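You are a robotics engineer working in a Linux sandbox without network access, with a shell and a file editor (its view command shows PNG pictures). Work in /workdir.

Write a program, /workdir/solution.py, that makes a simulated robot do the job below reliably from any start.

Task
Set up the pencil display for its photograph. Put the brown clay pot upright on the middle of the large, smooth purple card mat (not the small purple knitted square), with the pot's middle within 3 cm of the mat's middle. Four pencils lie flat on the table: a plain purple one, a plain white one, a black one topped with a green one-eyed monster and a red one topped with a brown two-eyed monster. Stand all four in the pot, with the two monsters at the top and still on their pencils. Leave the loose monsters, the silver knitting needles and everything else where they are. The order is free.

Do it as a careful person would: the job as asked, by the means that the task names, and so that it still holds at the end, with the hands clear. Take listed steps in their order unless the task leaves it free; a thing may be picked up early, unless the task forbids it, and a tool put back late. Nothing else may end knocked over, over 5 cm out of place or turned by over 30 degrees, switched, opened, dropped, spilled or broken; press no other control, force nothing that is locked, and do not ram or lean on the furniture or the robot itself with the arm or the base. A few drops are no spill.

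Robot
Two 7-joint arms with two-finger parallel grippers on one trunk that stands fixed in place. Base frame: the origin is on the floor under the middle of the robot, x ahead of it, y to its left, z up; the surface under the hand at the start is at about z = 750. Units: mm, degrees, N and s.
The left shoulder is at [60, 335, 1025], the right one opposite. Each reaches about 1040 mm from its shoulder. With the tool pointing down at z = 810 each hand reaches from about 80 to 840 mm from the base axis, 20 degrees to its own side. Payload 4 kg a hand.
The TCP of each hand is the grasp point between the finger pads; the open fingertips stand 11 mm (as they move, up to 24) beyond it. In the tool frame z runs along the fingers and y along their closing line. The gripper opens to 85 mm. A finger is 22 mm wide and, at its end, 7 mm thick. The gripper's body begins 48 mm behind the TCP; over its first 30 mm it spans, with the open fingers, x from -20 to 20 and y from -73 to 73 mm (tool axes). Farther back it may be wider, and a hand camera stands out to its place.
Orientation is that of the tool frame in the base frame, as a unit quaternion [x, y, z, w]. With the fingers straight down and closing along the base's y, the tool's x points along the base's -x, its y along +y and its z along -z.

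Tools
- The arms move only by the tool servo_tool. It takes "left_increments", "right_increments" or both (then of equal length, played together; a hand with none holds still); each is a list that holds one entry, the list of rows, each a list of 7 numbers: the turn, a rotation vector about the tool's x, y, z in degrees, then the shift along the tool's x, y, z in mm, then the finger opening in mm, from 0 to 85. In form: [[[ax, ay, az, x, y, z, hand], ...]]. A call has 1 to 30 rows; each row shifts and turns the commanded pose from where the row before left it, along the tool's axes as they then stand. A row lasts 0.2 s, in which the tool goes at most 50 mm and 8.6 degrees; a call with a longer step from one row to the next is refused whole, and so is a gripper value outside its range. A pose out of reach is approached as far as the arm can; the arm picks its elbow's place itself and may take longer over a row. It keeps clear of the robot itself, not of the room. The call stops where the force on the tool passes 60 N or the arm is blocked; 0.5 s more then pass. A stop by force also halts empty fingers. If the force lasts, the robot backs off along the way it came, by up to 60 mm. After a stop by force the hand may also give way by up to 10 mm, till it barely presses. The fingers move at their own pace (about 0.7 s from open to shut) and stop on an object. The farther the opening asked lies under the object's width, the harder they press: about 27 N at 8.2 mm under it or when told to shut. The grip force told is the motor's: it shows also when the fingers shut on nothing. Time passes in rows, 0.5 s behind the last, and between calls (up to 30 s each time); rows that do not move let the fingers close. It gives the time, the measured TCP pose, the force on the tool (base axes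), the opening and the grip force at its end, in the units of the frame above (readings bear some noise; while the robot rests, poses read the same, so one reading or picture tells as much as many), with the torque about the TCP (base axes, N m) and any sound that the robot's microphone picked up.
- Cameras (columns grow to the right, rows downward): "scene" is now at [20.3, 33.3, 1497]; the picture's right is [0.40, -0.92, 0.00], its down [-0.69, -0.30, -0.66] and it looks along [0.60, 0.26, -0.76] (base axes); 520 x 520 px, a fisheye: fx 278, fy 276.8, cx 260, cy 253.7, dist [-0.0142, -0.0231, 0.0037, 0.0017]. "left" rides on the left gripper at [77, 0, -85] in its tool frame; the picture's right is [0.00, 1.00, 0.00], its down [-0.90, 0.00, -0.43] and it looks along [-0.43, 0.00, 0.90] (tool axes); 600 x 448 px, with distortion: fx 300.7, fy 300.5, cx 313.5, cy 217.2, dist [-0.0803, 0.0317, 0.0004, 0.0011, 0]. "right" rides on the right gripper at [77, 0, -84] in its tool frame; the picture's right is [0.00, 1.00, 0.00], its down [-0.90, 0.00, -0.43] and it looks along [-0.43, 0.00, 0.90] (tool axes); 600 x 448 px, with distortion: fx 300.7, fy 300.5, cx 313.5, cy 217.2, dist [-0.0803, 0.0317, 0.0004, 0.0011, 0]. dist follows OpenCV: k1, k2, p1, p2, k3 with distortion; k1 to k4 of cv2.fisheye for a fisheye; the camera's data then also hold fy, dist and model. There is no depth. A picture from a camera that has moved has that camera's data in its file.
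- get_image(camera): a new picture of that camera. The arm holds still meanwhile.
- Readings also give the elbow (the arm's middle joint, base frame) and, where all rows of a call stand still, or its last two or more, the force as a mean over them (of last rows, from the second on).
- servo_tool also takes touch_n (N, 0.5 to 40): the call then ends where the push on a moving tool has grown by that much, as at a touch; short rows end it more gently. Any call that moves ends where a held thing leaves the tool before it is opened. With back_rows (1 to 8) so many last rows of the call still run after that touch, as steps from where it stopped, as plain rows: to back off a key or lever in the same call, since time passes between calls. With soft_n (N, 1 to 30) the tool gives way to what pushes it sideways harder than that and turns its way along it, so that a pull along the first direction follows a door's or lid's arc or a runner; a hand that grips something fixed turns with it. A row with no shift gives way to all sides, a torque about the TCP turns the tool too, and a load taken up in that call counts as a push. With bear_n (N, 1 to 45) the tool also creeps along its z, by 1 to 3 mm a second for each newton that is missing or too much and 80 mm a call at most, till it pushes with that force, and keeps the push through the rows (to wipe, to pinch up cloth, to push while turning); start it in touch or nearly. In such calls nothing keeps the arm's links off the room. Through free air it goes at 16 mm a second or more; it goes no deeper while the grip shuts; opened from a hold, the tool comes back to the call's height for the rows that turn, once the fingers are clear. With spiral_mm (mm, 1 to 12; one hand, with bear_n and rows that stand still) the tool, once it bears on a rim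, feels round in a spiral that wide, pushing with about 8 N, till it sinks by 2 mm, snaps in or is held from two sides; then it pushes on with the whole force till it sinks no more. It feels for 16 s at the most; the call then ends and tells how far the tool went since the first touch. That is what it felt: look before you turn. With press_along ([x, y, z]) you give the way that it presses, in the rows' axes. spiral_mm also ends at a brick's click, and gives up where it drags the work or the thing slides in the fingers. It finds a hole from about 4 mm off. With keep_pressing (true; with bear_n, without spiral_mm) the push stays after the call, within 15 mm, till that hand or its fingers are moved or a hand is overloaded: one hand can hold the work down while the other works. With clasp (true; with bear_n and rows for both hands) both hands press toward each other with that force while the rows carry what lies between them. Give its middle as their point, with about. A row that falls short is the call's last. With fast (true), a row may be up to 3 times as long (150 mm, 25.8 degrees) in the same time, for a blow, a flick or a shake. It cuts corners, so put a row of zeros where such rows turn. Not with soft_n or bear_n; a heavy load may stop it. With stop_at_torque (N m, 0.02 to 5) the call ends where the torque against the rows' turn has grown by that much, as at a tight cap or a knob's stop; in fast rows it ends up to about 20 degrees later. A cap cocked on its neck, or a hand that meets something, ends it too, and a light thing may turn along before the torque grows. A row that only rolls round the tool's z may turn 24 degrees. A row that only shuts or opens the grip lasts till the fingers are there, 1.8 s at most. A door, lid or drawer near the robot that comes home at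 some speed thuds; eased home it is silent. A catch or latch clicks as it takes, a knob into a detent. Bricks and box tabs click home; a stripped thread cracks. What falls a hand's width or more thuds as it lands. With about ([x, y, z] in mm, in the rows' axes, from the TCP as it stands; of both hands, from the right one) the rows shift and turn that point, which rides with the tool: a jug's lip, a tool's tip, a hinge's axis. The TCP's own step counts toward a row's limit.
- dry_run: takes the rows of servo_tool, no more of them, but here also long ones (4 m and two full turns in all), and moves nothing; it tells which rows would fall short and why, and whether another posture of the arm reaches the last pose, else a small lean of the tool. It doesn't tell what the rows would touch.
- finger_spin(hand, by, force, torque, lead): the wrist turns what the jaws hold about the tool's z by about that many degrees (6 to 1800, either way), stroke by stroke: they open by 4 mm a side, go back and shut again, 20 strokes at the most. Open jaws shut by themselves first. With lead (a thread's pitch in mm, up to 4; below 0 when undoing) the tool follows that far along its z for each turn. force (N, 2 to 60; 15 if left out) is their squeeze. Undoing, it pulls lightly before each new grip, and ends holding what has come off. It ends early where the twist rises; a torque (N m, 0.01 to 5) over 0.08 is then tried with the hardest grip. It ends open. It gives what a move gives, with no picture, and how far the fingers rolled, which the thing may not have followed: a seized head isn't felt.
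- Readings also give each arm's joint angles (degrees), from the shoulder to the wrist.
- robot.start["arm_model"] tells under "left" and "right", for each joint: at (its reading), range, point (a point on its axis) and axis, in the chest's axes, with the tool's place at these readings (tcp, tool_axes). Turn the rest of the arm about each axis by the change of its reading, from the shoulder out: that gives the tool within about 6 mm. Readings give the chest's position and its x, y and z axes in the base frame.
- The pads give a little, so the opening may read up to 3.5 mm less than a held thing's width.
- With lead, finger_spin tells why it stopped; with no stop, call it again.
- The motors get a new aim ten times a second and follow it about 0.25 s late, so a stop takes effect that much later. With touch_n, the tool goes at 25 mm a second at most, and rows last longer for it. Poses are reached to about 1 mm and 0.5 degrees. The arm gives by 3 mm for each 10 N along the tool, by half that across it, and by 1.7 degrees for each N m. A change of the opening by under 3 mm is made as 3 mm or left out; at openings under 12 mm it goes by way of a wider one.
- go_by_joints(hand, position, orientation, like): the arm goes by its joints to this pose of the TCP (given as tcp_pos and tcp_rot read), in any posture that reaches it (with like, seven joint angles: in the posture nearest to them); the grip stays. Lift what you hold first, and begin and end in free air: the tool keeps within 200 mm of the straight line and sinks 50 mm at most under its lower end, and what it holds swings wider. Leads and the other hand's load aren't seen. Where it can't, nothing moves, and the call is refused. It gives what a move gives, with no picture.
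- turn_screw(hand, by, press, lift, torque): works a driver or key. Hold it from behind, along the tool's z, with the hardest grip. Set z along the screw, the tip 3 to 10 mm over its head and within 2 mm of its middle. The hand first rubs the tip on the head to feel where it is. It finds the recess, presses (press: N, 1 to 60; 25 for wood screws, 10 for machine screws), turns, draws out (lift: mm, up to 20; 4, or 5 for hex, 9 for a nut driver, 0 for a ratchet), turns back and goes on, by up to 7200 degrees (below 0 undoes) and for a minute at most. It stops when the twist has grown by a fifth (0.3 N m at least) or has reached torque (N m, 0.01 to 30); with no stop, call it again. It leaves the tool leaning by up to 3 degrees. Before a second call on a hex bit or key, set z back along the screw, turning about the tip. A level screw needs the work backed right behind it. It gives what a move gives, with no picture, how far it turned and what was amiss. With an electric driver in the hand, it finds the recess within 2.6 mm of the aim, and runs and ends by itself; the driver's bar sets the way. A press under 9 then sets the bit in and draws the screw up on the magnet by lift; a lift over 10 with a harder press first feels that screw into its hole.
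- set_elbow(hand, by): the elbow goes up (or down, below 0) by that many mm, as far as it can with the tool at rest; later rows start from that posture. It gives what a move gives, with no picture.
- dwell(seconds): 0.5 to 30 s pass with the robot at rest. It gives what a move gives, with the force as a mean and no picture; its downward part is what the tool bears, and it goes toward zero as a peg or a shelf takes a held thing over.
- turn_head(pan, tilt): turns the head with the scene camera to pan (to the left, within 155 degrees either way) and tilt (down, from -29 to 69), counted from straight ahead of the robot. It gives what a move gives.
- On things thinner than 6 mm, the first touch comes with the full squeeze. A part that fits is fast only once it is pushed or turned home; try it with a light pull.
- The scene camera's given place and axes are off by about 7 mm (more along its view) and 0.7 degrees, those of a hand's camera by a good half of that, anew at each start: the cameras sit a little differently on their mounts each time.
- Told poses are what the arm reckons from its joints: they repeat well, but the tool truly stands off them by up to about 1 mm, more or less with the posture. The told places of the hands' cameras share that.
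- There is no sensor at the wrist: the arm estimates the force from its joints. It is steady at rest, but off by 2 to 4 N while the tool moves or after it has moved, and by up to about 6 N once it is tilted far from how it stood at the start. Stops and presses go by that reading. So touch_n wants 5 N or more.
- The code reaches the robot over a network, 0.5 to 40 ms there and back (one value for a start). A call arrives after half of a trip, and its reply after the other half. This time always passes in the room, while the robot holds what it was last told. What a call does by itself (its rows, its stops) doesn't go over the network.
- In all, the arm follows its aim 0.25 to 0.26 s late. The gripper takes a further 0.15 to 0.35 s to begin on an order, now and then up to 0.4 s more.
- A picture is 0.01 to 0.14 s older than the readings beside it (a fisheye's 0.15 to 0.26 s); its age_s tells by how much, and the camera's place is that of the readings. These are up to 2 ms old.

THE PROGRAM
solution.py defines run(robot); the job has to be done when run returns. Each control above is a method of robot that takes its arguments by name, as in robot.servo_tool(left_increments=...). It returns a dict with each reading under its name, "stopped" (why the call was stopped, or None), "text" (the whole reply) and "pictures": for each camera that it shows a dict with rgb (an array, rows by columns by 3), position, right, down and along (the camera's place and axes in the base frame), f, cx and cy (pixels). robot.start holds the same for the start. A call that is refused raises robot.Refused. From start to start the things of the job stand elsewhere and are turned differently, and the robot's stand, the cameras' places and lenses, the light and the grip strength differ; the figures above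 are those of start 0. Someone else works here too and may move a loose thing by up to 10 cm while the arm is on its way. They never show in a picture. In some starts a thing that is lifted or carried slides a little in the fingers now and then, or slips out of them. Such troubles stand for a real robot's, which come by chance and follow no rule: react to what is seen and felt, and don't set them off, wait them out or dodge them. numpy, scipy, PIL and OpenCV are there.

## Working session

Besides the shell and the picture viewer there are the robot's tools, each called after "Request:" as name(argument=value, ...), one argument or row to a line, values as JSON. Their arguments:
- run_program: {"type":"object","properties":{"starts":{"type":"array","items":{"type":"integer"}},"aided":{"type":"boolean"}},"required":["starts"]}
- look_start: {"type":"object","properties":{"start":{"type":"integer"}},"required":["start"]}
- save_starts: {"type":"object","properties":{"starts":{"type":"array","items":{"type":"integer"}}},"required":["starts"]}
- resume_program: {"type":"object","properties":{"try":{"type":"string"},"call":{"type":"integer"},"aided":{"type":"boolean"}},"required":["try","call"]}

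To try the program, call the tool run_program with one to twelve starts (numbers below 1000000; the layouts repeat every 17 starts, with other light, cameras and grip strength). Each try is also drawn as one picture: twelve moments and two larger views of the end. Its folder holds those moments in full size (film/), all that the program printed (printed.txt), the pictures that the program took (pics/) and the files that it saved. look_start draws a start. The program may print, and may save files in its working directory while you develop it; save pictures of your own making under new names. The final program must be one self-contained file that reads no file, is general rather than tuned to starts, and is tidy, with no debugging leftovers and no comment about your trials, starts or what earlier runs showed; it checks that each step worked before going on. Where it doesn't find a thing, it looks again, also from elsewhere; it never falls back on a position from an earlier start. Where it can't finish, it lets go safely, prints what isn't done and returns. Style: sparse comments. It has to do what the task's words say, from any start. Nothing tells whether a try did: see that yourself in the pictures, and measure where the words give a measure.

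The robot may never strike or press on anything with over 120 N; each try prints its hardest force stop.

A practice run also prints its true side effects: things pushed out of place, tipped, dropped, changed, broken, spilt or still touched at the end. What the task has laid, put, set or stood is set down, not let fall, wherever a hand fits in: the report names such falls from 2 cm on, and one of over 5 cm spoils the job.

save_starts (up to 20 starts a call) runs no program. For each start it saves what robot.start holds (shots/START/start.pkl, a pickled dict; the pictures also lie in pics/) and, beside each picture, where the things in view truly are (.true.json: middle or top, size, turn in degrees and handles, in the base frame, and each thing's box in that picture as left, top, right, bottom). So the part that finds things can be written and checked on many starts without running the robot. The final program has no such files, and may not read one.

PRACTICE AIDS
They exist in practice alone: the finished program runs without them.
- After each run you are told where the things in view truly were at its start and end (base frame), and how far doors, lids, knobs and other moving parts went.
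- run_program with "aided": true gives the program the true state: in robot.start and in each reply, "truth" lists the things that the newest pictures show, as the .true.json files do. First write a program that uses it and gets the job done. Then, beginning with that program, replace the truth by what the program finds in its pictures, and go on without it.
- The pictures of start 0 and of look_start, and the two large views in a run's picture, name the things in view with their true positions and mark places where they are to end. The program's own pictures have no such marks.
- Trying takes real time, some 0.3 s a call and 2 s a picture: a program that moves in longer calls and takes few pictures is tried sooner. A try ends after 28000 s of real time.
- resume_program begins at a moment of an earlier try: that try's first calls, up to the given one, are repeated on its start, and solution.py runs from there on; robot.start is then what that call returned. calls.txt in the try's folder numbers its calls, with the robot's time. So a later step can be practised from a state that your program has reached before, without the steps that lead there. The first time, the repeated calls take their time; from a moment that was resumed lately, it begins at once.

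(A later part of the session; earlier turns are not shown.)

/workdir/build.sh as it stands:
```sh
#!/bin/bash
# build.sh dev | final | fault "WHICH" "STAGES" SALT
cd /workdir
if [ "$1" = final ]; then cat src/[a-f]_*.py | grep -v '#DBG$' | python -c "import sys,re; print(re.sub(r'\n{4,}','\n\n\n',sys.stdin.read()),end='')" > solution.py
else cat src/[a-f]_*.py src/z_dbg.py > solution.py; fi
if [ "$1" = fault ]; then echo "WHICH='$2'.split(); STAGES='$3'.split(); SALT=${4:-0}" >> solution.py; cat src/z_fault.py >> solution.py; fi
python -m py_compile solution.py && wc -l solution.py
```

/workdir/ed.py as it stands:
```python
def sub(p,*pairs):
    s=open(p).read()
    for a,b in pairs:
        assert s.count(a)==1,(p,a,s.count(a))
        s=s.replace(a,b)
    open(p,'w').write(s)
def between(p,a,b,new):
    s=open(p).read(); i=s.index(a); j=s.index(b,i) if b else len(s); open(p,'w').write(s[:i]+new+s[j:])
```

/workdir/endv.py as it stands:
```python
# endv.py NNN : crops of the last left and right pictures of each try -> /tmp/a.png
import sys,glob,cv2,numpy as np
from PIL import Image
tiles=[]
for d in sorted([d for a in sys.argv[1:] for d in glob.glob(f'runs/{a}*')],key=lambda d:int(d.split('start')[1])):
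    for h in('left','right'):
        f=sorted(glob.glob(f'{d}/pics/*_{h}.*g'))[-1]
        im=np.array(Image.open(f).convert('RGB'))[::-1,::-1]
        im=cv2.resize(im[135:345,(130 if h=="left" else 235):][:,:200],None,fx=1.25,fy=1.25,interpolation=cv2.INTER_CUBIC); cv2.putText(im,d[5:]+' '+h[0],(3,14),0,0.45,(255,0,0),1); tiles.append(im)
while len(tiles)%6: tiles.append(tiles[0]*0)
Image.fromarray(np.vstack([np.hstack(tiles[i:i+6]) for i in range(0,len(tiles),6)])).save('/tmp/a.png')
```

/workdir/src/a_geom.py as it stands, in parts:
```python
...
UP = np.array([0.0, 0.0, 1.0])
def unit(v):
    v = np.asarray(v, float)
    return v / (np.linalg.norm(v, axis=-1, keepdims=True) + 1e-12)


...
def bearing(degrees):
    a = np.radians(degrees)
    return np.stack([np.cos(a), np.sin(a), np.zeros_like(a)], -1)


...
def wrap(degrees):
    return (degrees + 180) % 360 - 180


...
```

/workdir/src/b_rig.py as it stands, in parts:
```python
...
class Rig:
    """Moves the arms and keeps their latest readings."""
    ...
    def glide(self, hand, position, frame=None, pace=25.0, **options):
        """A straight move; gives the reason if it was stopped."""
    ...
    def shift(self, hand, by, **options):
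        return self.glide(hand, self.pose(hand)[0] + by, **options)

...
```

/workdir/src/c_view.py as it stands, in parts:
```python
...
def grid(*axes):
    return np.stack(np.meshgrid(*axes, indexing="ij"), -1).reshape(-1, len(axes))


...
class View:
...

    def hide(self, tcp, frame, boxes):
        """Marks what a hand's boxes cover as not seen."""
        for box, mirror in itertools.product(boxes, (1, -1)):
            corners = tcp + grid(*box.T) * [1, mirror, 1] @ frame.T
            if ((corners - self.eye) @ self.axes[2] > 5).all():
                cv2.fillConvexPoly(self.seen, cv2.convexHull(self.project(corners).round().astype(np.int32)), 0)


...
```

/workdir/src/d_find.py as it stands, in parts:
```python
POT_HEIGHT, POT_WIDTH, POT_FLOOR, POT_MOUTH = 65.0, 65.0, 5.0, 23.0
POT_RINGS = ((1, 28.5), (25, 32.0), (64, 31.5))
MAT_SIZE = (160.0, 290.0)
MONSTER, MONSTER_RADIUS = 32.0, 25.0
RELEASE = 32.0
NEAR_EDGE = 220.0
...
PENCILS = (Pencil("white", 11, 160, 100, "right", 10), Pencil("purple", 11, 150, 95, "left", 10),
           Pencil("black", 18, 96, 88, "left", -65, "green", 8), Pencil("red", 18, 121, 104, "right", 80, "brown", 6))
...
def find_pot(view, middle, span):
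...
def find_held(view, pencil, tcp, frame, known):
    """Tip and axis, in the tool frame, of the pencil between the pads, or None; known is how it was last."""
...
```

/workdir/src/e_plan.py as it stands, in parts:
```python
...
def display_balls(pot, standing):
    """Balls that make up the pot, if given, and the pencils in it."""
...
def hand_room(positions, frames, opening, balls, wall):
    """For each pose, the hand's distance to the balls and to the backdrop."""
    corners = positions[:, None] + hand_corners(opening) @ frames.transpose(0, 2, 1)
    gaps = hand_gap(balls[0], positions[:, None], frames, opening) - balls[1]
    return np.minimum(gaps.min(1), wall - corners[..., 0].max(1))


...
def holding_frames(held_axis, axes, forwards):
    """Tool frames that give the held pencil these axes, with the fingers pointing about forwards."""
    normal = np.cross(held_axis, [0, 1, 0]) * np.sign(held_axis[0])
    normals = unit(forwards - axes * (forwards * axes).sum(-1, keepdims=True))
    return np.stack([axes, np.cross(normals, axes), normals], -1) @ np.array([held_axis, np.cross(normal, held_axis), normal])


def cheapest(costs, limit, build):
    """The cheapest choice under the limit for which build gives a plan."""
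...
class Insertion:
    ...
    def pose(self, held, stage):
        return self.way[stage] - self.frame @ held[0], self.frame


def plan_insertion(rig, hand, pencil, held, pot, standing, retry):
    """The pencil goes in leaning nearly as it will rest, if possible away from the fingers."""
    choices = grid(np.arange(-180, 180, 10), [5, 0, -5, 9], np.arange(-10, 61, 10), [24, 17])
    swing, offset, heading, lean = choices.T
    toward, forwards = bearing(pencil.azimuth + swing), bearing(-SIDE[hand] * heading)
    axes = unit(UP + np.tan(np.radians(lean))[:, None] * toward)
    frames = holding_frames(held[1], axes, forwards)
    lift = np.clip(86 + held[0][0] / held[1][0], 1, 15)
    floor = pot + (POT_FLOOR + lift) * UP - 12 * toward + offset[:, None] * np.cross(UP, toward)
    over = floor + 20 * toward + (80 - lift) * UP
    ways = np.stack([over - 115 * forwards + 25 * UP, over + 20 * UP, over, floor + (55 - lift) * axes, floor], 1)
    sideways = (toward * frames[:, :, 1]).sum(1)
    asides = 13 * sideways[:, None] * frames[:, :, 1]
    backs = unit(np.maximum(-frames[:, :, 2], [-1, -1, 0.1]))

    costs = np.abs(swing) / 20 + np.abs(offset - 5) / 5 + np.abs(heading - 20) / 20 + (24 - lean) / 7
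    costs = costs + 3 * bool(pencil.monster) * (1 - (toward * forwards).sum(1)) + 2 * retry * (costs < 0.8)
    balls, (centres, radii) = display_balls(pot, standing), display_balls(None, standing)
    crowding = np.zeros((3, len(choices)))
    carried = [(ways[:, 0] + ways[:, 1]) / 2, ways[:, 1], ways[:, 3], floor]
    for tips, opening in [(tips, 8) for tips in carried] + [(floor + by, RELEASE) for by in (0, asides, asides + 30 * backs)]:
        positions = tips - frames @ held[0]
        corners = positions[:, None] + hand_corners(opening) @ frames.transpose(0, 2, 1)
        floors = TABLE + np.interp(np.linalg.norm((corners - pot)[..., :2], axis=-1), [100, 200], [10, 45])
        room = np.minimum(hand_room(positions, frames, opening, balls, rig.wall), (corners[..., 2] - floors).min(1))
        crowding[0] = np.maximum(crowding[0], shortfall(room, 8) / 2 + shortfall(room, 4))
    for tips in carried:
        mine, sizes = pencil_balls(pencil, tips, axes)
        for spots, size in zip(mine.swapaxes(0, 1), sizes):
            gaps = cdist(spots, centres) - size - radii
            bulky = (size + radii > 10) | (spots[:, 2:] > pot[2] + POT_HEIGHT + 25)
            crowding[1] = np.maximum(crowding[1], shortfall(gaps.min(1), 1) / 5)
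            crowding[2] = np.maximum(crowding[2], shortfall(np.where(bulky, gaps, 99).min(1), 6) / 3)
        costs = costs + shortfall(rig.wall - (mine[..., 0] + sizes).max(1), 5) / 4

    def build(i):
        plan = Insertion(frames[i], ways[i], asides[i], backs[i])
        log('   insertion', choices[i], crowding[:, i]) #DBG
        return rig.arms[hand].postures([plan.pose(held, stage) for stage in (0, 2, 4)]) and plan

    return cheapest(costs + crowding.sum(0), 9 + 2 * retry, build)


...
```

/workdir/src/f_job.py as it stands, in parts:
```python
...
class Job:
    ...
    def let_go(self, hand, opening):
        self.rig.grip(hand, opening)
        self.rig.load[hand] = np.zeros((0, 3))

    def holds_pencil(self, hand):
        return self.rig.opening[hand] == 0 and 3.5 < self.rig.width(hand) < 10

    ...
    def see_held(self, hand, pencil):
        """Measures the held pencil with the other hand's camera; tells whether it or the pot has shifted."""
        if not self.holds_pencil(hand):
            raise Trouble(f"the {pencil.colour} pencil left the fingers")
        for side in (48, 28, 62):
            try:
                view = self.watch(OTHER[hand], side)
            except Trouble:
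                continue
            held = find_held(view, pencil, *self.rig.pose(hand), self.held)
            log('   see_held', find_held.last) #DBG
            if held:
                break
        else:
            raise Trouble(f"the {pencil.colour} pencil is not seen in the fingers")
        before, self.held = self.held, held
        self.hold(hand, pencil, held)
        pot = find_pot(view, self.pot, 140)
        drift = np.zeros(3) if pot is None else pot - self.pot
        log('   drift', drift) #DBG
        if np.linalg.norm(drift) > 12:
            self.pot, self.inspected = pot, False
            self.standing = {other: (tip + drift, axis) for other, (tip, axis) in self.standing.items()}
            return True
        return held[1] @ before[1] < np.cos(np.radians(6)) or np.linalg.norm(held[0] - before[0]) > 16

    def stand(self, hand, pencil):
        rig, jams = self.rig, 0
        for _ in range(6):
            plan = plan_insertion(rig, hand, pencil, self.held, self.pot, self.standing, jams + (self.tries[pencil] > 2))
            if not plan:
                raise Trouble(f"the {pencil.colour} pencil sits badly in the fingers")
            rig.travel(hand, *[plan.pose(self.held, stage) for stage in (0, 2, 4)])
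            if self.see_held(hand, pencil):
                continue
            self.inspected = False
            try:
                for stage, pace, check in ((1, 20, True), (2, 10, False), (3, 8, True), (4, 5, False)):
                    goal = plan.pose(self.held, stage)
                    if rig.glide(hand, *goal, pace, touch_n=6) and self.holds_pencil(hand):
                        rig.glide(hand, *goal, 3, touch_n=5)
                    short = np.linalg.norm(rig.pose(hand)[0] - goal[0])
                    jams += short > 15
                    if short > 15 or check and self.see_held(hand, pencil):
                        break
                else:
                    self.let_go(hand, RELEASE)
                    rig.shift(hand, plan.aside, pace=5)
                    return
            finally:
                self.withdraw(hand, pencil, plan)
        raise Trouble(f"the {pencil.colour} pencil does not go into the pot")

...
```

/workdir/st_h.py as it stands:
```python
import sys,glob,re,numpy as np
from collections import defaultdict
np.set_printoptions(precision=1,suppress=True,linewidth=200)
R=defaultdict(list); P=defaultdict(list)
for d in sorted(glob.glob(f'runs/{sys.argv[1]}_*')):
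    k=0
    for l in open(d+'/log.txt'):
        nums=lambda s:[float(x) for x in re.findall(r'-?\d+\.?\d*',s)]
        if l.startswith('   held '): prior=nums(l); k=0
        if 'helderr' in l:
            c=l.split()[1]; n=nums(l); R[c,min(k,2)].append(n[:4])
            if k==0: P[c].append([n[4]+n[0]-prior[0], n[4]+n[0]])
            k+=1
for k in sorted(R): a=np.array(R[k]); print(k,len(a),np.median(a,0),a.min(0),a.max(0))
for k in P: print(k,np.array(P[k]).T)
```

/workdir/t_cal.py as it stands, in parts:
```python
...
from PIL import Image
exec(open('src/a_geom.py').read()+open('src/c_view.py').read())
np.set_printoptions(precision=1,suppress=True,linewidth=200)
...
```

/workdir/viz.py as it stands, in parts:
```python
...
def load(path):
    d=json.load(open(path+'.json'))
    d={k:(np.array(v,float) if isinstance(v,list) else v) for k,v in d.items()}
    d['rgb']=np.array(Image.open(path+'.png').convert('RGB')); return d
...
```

```bash
cd /workdir && for r in 018_start44 019_start50 018_start37; do echo $r; sed -n '/> move_pencil black/,/> withdraw/p' $r 2>/dev/null runs/$r/log.txt | grep -E "held |helderr|see_held \(|descend 0" | cut -c1-150; done; python st_h.py 019 2>/dev/null | tail -12
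```

```text
018_start44
   descend 0 (0.63, 0.58, 1.0) [ 1.5 -0.2  0. ]
   held (array([-86.8,  -0. ,  22.7]), array([ 1. , -0. , -0.1])) 7.6
  look 46 see_held right t263  pot(837,2,784)/0 white(861,9,822)/35 purple(855,16,821)/32 black(744,27,922)/24 red(309,-25,759)/84
   see_held (array([ 0.5, -3. ,  0. ]), 0.78, 0.96, 0.68)
   helderr black [ 0.3 -0.   1.2] tilt0 held [-87.1   0.   20.5] [ 1.   0.  -0.1] False
019_start50
   descend 0 (0.52, 0.5, 1.0) [0. 0. 0.]
   held (array([-87.3,  -0. ,  23.1]), array([ 1. ,  0. , -0.1])) 7.1
  look 40 see_held right t217  pot(835,-1,784)/0 white(860,3,822)/35 purple(855,11,819)/34 black(766,56,920)/23 red(309,-25,759)/84
   see_held (array([ 3.5, -5.5,  0. ]), 0.79, 0.91, 0.77)
   helderr black [-1.6  0.3  2.4] tilt2 held [-87.5   0.   23. ] [ 1.   0.  -0.2] False
  look 41 see_held right t223  pot(835,-1,784)/0 white(860,3,822)/35 purple(855,11,819)/34 black(840,-33,916)/23 red(309,-25,759)/84
   see_held (array([-3. ,  0.5,  0. ]), 0.86, 0.98, 0.77)
   helderr black [-1.3 -0.   1.7] tilt-1 held [-87.7   0.   21.1] [ 1.   0.  -0.1] False
  look 42 see_held right t227  pot(835,-1,784)/0 white(860,3,822)/35 purple(855,11,819)/34 black(842,-37,865)/23 red(309,-25,759)/84
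   see_held (array([ 0. , -0.5,  9. ]), 0.78, 0.85, 0.82)
   helderr black [ 7.1 -0.1  1.1] tilt-1 held [-96.7   0.   21.9] [ 1.   0.  -0.1] False
018_start37
   descend 0 (0.68, 0.63, 1.0) [0. 0. 0.]
   held (array([-86.9,   0. ,  23.5]), array([ 1. ,  0. , -0.1])) 7.2
  look 38 see_held right t224  pot(888,-46,784)/0 white(912,-41,822)/35 purple(907,-34,820)/33 black(786,-40,923)/31 red(359,-75,759)/84
   see_held (array([-10.5,   0.5,   0. ]), 0.74, 0.89, 0.7)
   helderr black [0.6 0.  0.1] tilt1 held [-87.7   0.    8. ] [1. 0. 0.] True
  look 39 see_held right t230  pot(888,-46,784)/0 white(912,-41,822)/35 purple(907,-34,820)/33 black(809,-5,921)/25 red(359,-75,759)/84
   see_held (array([-1. ,  1.5,  0. ]), 0.73, 0.87, 0.73)
   helderr black [-0.5 -0.8 -1. ] tilt0 held [-87.7   0.    7.9] [1.  0.  0.1] False
  look 40 see_held right t236  pot(888,-46,784)/0 white(912,-41,822)/35 purple(907,-34,820)/33 black(897,-80,916)/25 red(359,-75,759)/84
   see_held (array([-1.,  0.,  0.]), 0.83, 0.99, 0.72)
   helderr black [-0.5  0.4 -0.7] tilt-1 held [-87.6   0.    6.4] [1.  0.  0.1] False
  look 41 see_held right t239  pot(888,-46,784)/0 white(912,-41,822)/35 purple(907,-34,820)/33 black(899,-83,866)/25 red(359,-75,759)/84
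   see_held (array([ 0.5, -1.5,  9. ]), 0.67, 0.74, 0.78)
   helderr black [ 8.6 -0.5  1.4] tilt-0 held [-96.5   0.    5.1] [1.  0.  0.1] False
('red', 2) 8 [-0.9 -0.4 -2.   0. ] [-3.3 -0.9 -5.4 -1. ] [0.1 0.9 0.5 1. ]
('white', 0) 8 [ 0.5 -0.2 -1.2  0. ] [-1.3 -0.8 -3.1 -1. ] [ 2.8  0.8  0.5 -0. ]
('white', 1) 8 [ 0.6  0.2 -1.3  0. ] [-1.7 -0.9 -3.8 -2. ] [3.1 1.  1.9 1. ]
('white', 2) 8 [ 0.2  0.2 -0.5  0. ] [-1.6 -1.  -2.1 -2. ] [2.6 1.4 0.8 1. ]
white [[  -1.3   -0.8    0.6   -1.1    2.8    0.9    1.     0.4]
 [-101.1 -100.8  -99.8 -101.2  -97.1  -98.6  -99.7  -99.7]]
purple [[  0.5  -1.3  -1.   -0.8  -1.    0.5  -0.9  -1.8]
 [-94.  -95.9 -95.4 -95.7 -96.1 -94.5 -95.3 -97.4]]
black [[  1.1  -1.2   2.1   0.6  -1.8   1.3  -0.9   0.9]
 [-86.5 -87.7 -85.8 -86.6 -89.1 -86.  -87.8 -86.3]]
red [[  -1.    -2.6   -1.6   -2.6    0.4   -0.5   -0.6   -1.5]
 [-104.1 -105.4 -104.9 -105.5 -102.5 -103.6 -104.6 -104.2]]
```

```bash
cd /workdir && cp -r src bak/v5 && python - <<'E'
from ed import *
sub('src/f_job.py',('''            held = find_held(view, pencil, *self.rig.pose(hand), self.held)
''','''            pot = find_pot(view, self.pot, 140)
            view.hide(self.pot, np.eye(3), POT_BOXES)
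            held = find_held(view, pencil, *self.rig.pose(hand), self.held)
'''),('''        pot = find_pot(view, self.pot, 140)
        drift =''','''        drift ='''))
sub('src/d_find.py',('''MAT_SIZE =''','''POT_BOXES = np.array([[[-28, 0, 0], [28, 14, 66]], [[-14, 0, 0], [14, 28, 66]]])
MAT_SIZE ='''),("RELEASE = 32.0","RELEASE = 26.0"))
sub('src/c_view.py',('"""Marks what a hand\'s boxes cover as not seen."""','"""Marks what the boxes, mirrored in y, cover as not seen."""'),("def hide(self, tcp, frame, boxes)","def hide(self, origin, frame, boxes)"),("corners = tcp + grid(*box.T)","corners = origin + grid(*box.T)"))
sub('src/e_plan.py',("np.arange(-10, 61, 10), [24, 17])","np.arange(-10, 71, 10), [28, 22])"),("* UP - 12 * toward","* UP - 15 * toward"),("floor + 20 * toward + (80","floor + 23 * toward + (80"),("asides = 13 * sideways","asides = 10 * sideways"),("(24 - lean) / 7","(28 - lean) / 4"),
("np.abs(heading - 20) / 20 + (28","np.abs(heading - 20) / 30 + (28"),("3 * bool(pencil.monster) * (1 -","4 * bool(pencil.monster) * (1 -"))
E
cat t_h2.py; cat > t_ins.py <<'E'
from tl import *
class R: start=pickle.load(open('shots/0/start.pkl','rb'))
rig=Rig(R); 
def line(pot,az,tilt=34): 
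    t=bearing(az); return pot+5*UP-19*t, unit(UP+np.tan(np.radians(tilt))*t)
W_,P_,B_,R_=PENCILS
for px,py in((836,0),(886,-50),(836,50)):
  pot=np.array([px,py,750.]); rig.wall=px+95; print('pot',pot)
  for P,held,st in((W_,[-100,0,21.],{}),(P_,[-95,0,21.],{W_:line(pot,10)}),(B_,[-87,0,23.5],{W_:line(pot,10),P_:line(pot,32)}),(B_,[-84,0,25.],{W_:line(pot,4),P_:line(pot,26)}),(R_,[-104,0,23.],{W_:line(pot,40),P_:line(pot,62,28),B_:line(pot,-60)}),(R_,[-104,0,23.],{W_:line(pot,10),P_:line(pot,40,28),B_:line(pot,-90)})):
    ax=unit([1,0,-0.1*bool(P.monster)]); print(P.colour,end='')
    plan_insertion(rig,P.hand,P,(np.array(held),ax),pot,st,0)
E
python t_ins.py | paste - - | head -40
```

```text
from tl import *
res=[]
for run in sys.argv[1:]:
  for f in sorted(glob.glob(f'runs/{run}*/*see_held*')):
    v=W(f)
    for P in PENCILS:
        name,L,_=SPEC[P.colour]
        t=find(v.truth,name,L)
        if not t: continue
        c=(np.array(t['centre'])-v.other[0])@v.other[1]
        if abs(c[1])<4 and np.linalg.norm(c)<70 and t['centre'][2]>800:
            g=find_held(v,P,*v.other,(np.array([-P.grip,0,20.]),np.array([1.,0,0])))
            e=c-g[0]-L/2*g[1] if g else np.full(3,np.nan)
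            tilt=t['tilt']-np.degrees(np.arccos((v.other[1]@g[1])[2])) if g else np.nan
            res.append((P.colour,f[5:],find_held.last,e,tilt))
pickle.dump(res,open('/tmp/h.pkl','wb'))
for P in PENCILS:
    r=[x for x in res if x[0]==P.colour]; E=np.array([[*x[3],x[4],*x[2][1:]] for x in r])
    print(P.colour,len(r),'nan',np.isnan(E[:,0]).sum()); print(np.nanpercentile(E*[1,1,1,1,100,100,100],[0,10,50,90,100],axis=0))
    for x in r:
        if not np.abs(x[3]).max()<5 or x[2][2]<0.5: print('  ',*x[1:])
pot [836.   0. 750.]	white   insertion [ 0  5 20 28] [0. 0. 0.]
   plan cost 0.0 best 0.0	purple   insertion [10  9 30 28] [0.1 0.4 0. ]
   plan cost 2.1 best 2.1	black   insertion [ 0 -5 60 22] [0.5 0.7 0. ]
   plan cost 6.0 best 6.0	black   insertion [ 0 -5 40 22] [1.8 0.7 0. ]
   plan cost 7.1 best 7.1	red   insertion [20  9 30 28] [0.2 1.5 0. ]
   plan cost 6.5 best 6.5	red   insertion [10  5 20 28] [0.4 1.4 0. ]
   plan cost 5.0 best 5.0	pot [886. -50. 750.]
white   insertion [ 0  5 20 28] [0. 0. 0.]	   plan cost 0.0 best 0.0
purple   insertion [10  9 30 28] [0.1 0.4 0. ]	   plan cost 2.1 best 2.1
black   insertion [ 0 -5 60 22] [0.5 0.7 0. ]	   plan cost 6.0 best 6.0
black   insertion [ 0 -5 40 22] [1.8 0.7 0. ]	   plan cost 7.1 best 7.1
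red   insertion [20  9 30 28] [0.2 1.5 0. ]	   plan cost 6.5 best 6.5
red   insertion [10  5 20 28] [0.4 1.4 0. ]	   plan cost 5.0 best 5.0
pot [836.  50. 750.]	white   insertion [ 0  5 20 28] [0. 0. 0.]
   plan cost 0.0 best 0.0	purple   insertion [10  9 30 28] [0.1 0.4 0. ]
   plan cost 2.1 best 2.1	black   insertion [ 0 -5 60 22] [0.5 0.7 0. ]
   plan cost 6.0 best 6.0	black   insertion [ 0 -5 40 22] [1.8 0.7 0. ]
   plan cost 7.1 best 7.1	red   insertion [20  9 30 28] [0.2 1.5 0. ]
   plan cost 6.5 best 6.5	red   insertion [10  5 20 28] [0.4 1.4 0. ]
   plan cost 5.0 best 5.0	
```

```bash
cd /workdir && python - <<'E'
from ed import *
sub('src/e_plan.py',("[5, 0, -5, 9], np.arange(-10, 71, 10), [28, 22])","[5, 8], np.arange(-10, 71, 10), [27, 23])"),("(28 - lean) / 4","(27 - lean) / 4"),
('''"""The pencil goes in leaning nearly as it will rest, if possible away from the fingers."""''','''"""The pencil goes in leaning nearly as it will rest, if possible away from the fingers.

    All pencils pass the pot's axis on the same side, so that none comes to lie across another.
    """'''))
E
sed -i 's/((836,0),(886,-50),(836,50))/((836,0),(886,-50))/' t_ins.py; python t_ins.py | grep -v pot | paste - - | head -40
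```

```text
white   insertion [ 0  5 20 27] [0. 0. 0.]	   plan cost 0.0 best 0.0
purple   insertion [ 0  8 20 23] [0.  0.1 0. ]	   plan cost 1.7 best 1.7
black   insertion [-20   5  60  23] [1.7 1.6 0. ]	   plan cost 7.0 best 7.0
blackred   insertion [20  8 20 27] [0.  1.5 0. ]	   plan cost 6.4 best 6.4
red   insertion [10  5 20 27] [0.2 1.5 0. ]	   plan cost 4.8 best 4.8
white   insertion [ 0  5 20 27] [0. 0. 0.]	   plan cost 0.0 best 0.0
purple   insertion [ 0  8 20 23] [0.  0.1 0. ]	   plan cost 1.7 best 1.7
black   insertion [-20   5  60  23] [1.7 1.6 0. ]	   plan cost 7.0 best 7.0
blackred   insertion [20  8 20 27] [0.  1.5 0. ]	   plan cost 6.4 best 6.4
red   insertion [10  5 20 27] [0.2 1.5 0. ]	   plan cost 4.8 best 4.8
```

```bash
cd /workdir && python - <<'E'
from ed import *
sub('src/e_plan.py',("    return cheapest(costs + crowding.sum(0), 9 + 2 * retry, build)","    return cheapest(costs + crowding.sum(0) + 99 * (crowding.sum(0) > 5.5 + retry), 13 + retry, build)"))
sub('t_ins.py',("(R_,[-104,0,23.],{W_:line(pot,40)","(B_,[-87,0,23.5],{W_:line(pot,20),P_:line(pot,42)}),(B_,[-84,0,25.],{W_:line(pot,14),P_:line(pot,36)}),(B_,[-87,0,8.],{W_:line(pot,14),P_:line(pot,36)}),(B_,[-78,0,23.],{W_:line(pot,14),P_:line(pot,36)}),(R_,[-104,0,23.],{W_:line(pot,50),P_:line(pot,72,28),B_:line(pot,-60)}),(R_,[-104,0,23.],{W_:line(pot,40)"),("((836,0),(886,-50))","((836,0),)"))
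E
python t_ins.py | grep -v pot | paste - - | head -40
```

```text
white   insertion [ 0  5 20 27] [0. 0. 0.]	   plan cost 0.0 best 0.0
purple   insertion [ 0  8 20 23] [0.  0.1 0. ]	   plan cost 1.7 best 1.7
black   insertion [-20   5  60  23] [1.7 1.6 0. ]	   plan cost 7.0 best 7.0
blackblack   insertion [-10   5  50  23] [2.2 1.6 0. ]	   plan cost 6.7 best 6.7
blackblack   insertion [-10   8  30  27] [4.4 1.  0. ]	   plan cost 8.0 best 8.0
blackred   insertion [30  8 30 27] [0.  1.5 0. ]	   plan cost 7.2 best 7.2
red   insertion [20  8 20 27] [0.  1.5 0. ]	   plan cost 6.4 best 6.4
red   insertion [10  5 20 27] [0.2 1.5 0. ]	   plan cost 4.8 best 4.8
```

```bash
cd /workdir && cat > t_ins2.py <<'E'
exec(open('t_ins.py').read().split('for px')[0])
pot=np.array([836,0,750.])
for held in([-87,0,23.5],[-84,0,25.],[-78,0,23.]):
 for az,hd,lean in((-75,50,27),(-75,50,23),(-65,60,27),(-65,60,23),(-85,60,23)):
  H=(np.array(held),unit([1,0,-.1])); t=bearing(az); ax=unit(UP+np.tan(np.radians(lean))*t); fr=holding_frames(H[1],ax[None],bearing(-hd)[None])
  lift=np.clip(86+held[0]/H[1][0],1,15); fl=pot+(5+lift)*UP-15*t+5*np.cross(UP,t); aside=10*(t@fr[0,:,1])*fr[0,:,1]
  o=[]
  for b in(display_balls(pot,{}),display_balls(None,{W_:line(pot,4),P_:line(pot,26)}),display_balls(None,{W_:line(pot,20),P_:line(pot,42)})):
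    o.append([hand_room((fl+by-fr[0]@H[0])[None],fr,op,b,1e4)[0] for by,op in((0,8),(0,26),(aside,26))])
  print(held,az,hd,lean,'lift%.0f'%lift,*np.array(o))
E
python t_ins2.py
```

```text
[-87, 0, 23.5] -75 50 27 lift1 [2.7 2.7 2.7] [10.2  3.2  6.1] [11.2  5.7  8.3]
[-87, 0, 23.5] -75 50 23 lift1 [5.4 3.9 3.9] [7.8 1.2 3.7] [11.2  6.1  8.6]
[-87, 0, 23.5] -65 60 27 lift1 [3.4 3.5 3.5] [ 4.4 -0.9 -0. ] [-2.9 -4.  -4. ]
[-87, 0, 23.5] -65 60 23 lift1 [6.9 6.2 6.2] [ 5.1 -1.4 -0.6] [ 0.4 -4.  -4. ]
[-87, 0, 23.5] -85 60 23 lift1 [4.6 4.6 4.6] [11.   4.3  7. ] [8.1 2.3 4.9]
[-84, 0, 25.0] -75 50 27 lift2 [1.4 0.2 0.2] [8.3 1.2 4.7] [11.1  6.2  8.6]
[-84, 0, 25.0] -75 50 23 lift2 [4.3 2.6 2.6] [ 6.1 -1.1  2.2] [10.6  4.   7.2]
[-84, 0, 25.0] -65 60 27 lift2 [3.2 2.1 2.1] [ 4.9 -2.  -1.9] [-2.5 -4.  -4. ]
[-84, 0, 25.0] -65 60 23 lift2 [5.9 5.6 5.2] [ 4.  -2.9 -2.9] [ 1.5 -2.6 -2.6]
[-84, 0, 25.0] -85 60 23 lift2 [4.1 2.2 2.1] [9.1 2.2 5.5] [8.3 3.1 5.1]
[-78, 0, 23.0] -75 50 27 lift8 [ 1.7 -0.5 -0.5] [ 6.8 -0.3  3.2] [10.8  5.1  8.3]
[-78, 0, 23.0] -75 50 23 lift8 [4.9 2.5 2.5] [ 4.9 -2.2  1. ] [9.4 2.8 5.9]
[-78, 0, 23.0] -65 60 27 lift8 [3.1 2.3 2.3] [ 4.  -2.9 -2.8] [-1.5 -4.  -4. ]
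[-78, 0, 23.0] -65 60 23 lift8 [6.  5.3 5. ] [ 3.3 -3.6 -3.6] [ 2.  -2.5 -1.7]
[-78, 0, 23.0] -85 60 23 lift8 [4.5 1.8 1.5] [7.8 1.  4.2] [7.9 2.8 4.9]
```

```bash
cd /workdir && python - <<'E'
from ed import *
sub('src/e_plan.py',('''    choices = grid(np.arange(-180, 180, 10), [5, 8], np.arange(-10, 71, 10), [27, 23])
    swing, offset, heading, lean = choices.T
''','''    choices = grid(np.r_[-50:51:10, 70:291:20], [5, 8], np.arange(-10, 71, 10), [27, 23], [1, 4, 8, 13])
    swing, offset, heading, lean, lift = choices.T
'''),('''    lift = np.clip(86 + held[0][0] / held[1][0], 1, 15)
    floor = pot + (POT_FLOOR + lift) * UP - 15 * toward + offset[:, None] * np.cross(UP, toward)
    over = floor + 23 * toward + (80 - lift) * UP
    ways = np.stack([over - 115 * forwards + 25 * UP, over + 20 * UP, over, floor + (55 - lift) * axes, floor], 1)
''','''    corner = pot + POT_FLOOR * UP - 15 * toward + offset[:, None] * np.cross(UP, toward)
    over, floor = corner + 23 * toward + 80 * UP, corner + lift[:, None] * UP
    ways = np.stack([over - 115 * forwards + 25 * UP, over + 20 * UP, over, corner + 55 * axes, floor], 1)
'''),("costs = np.abs(swing) / 20 + np.abs(offset - 5) / 5 + np.abs(heading - 20) / 30 + (27 - lean) / 4","costs = np.abs(wrap(swing)) / 20 + (offset - 5) / 5 + np.abs(heading - 20) / 30 + (27 - lean) / 4 + (lift - 1) * 0.6"),
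("    balls, (centres, radii) = display_balls(pot, standing), display_balls(None, standing)\n","    centres, radii = display_balls(None, standing)\n"),
("""        room = np.minimum(hand_room(positions, frames, opening, balls, rig.wall), (corners[..., 2] - floors).min(1))
""","""        room = np.min([hand_room(positions, frames, opening, display_balls(pot, {}), rig.wall),
                       hand_room(positions, frames, opening, (centres, radii - 3), rig.wall),
                       (corners[..., 2] - floors).min(1)], 0)
"""),("13 + retry","14 + retry"))
sub('src/f_job.py',('''                    if rig.glide(hand, *goal, pace, touch_n=6) and self.holds_pencil(hand):
                        rig.glide(hand, *goal, 3, touch_n=5)
''','''                    touched = rig.glide(hand, *goal, pace, touch_n=6) and self.holds_pencil(hand) \\
                        and rig.glide(hand, *goal, 3, touch_n=5)
'''),('''                else:
                    self.let_go(hand, RELEASE)
''','''                else:
                    if touched:
                        rig.shift(hand, 2 * UP)
                    self.let_go(hand, RELEASE)
'''))
E
time python t_ins.py | grep -v pot | paste - - | head -40; grep -c "force on the tool changed" runs/019*/log.txt; grep -B1 "> withdraw" runs/01[89]*/log.txt | grep -c stopped
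```

```text
white   insertion [ 0  5 20 27  1] [0. 0. 0.]	   plan cost 0.0 best 0.0
purple   insertion [10  5 20 27  1] [0. 1. 0.]	   plan cost 1.5 best 1.5
black   insertion [ 0  5 50 27  4] [1.3 1.5 0. ]	   plan cost 5.7 best 5.7
black   insertion [ 0  5 30 23  4] [1.8 1.3 0. ]	   plan cost 7.0 best 7.0
black   insertion [ 0  5 50 23  1] [1.7 1.6 0. ]	   plan cost 5.4 best 5.4
black   insertion [ 0  5 50 23  4] [2.  1.3 0. ]	   plan cost 7.2 best 7.2
black   insertion [ 0  5 30 27  4] [1.6 1.5 0. ]	   plan cost 6.0 best 6.0
black   insertion [ 0  5 50 27 13] [1.4 1.3 0. ]	   plan cost 11.0 best 11.0
red   insertion [30  5 30 27  1] [0.  1.3 0. ]	   plan cost 6.5 best 6.5
red   insertion [20  5 20 27  1] [0.  1.3 0. ]	   plan cost 5.6 best 5.6
red   insertion [ 0  8 20 27  1] [0.  1.5 0. ]	   plan cost 4.1 best 4.1
runs/019_start46/log.txt:5
runs/019_start47/log.txt:5
runs/019_start48/log.txt:12
runs/019_start49/log.txt:5
runs/019_start50/log.txt:6
runs/019_start57/log.txt:6
runs/019_start59/log.txt:5
runs/019_start60/log.txt:5
2
real	0m9.787s
user	0m9.468s
sys	0m0.526s
```

```bash
cd /workdir && sed -i 's/14 + retry, build/10.5 + 2 * retry, build/' src/e_plan.py && ./build.sh dev
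```

```text
1340 solution.py
```

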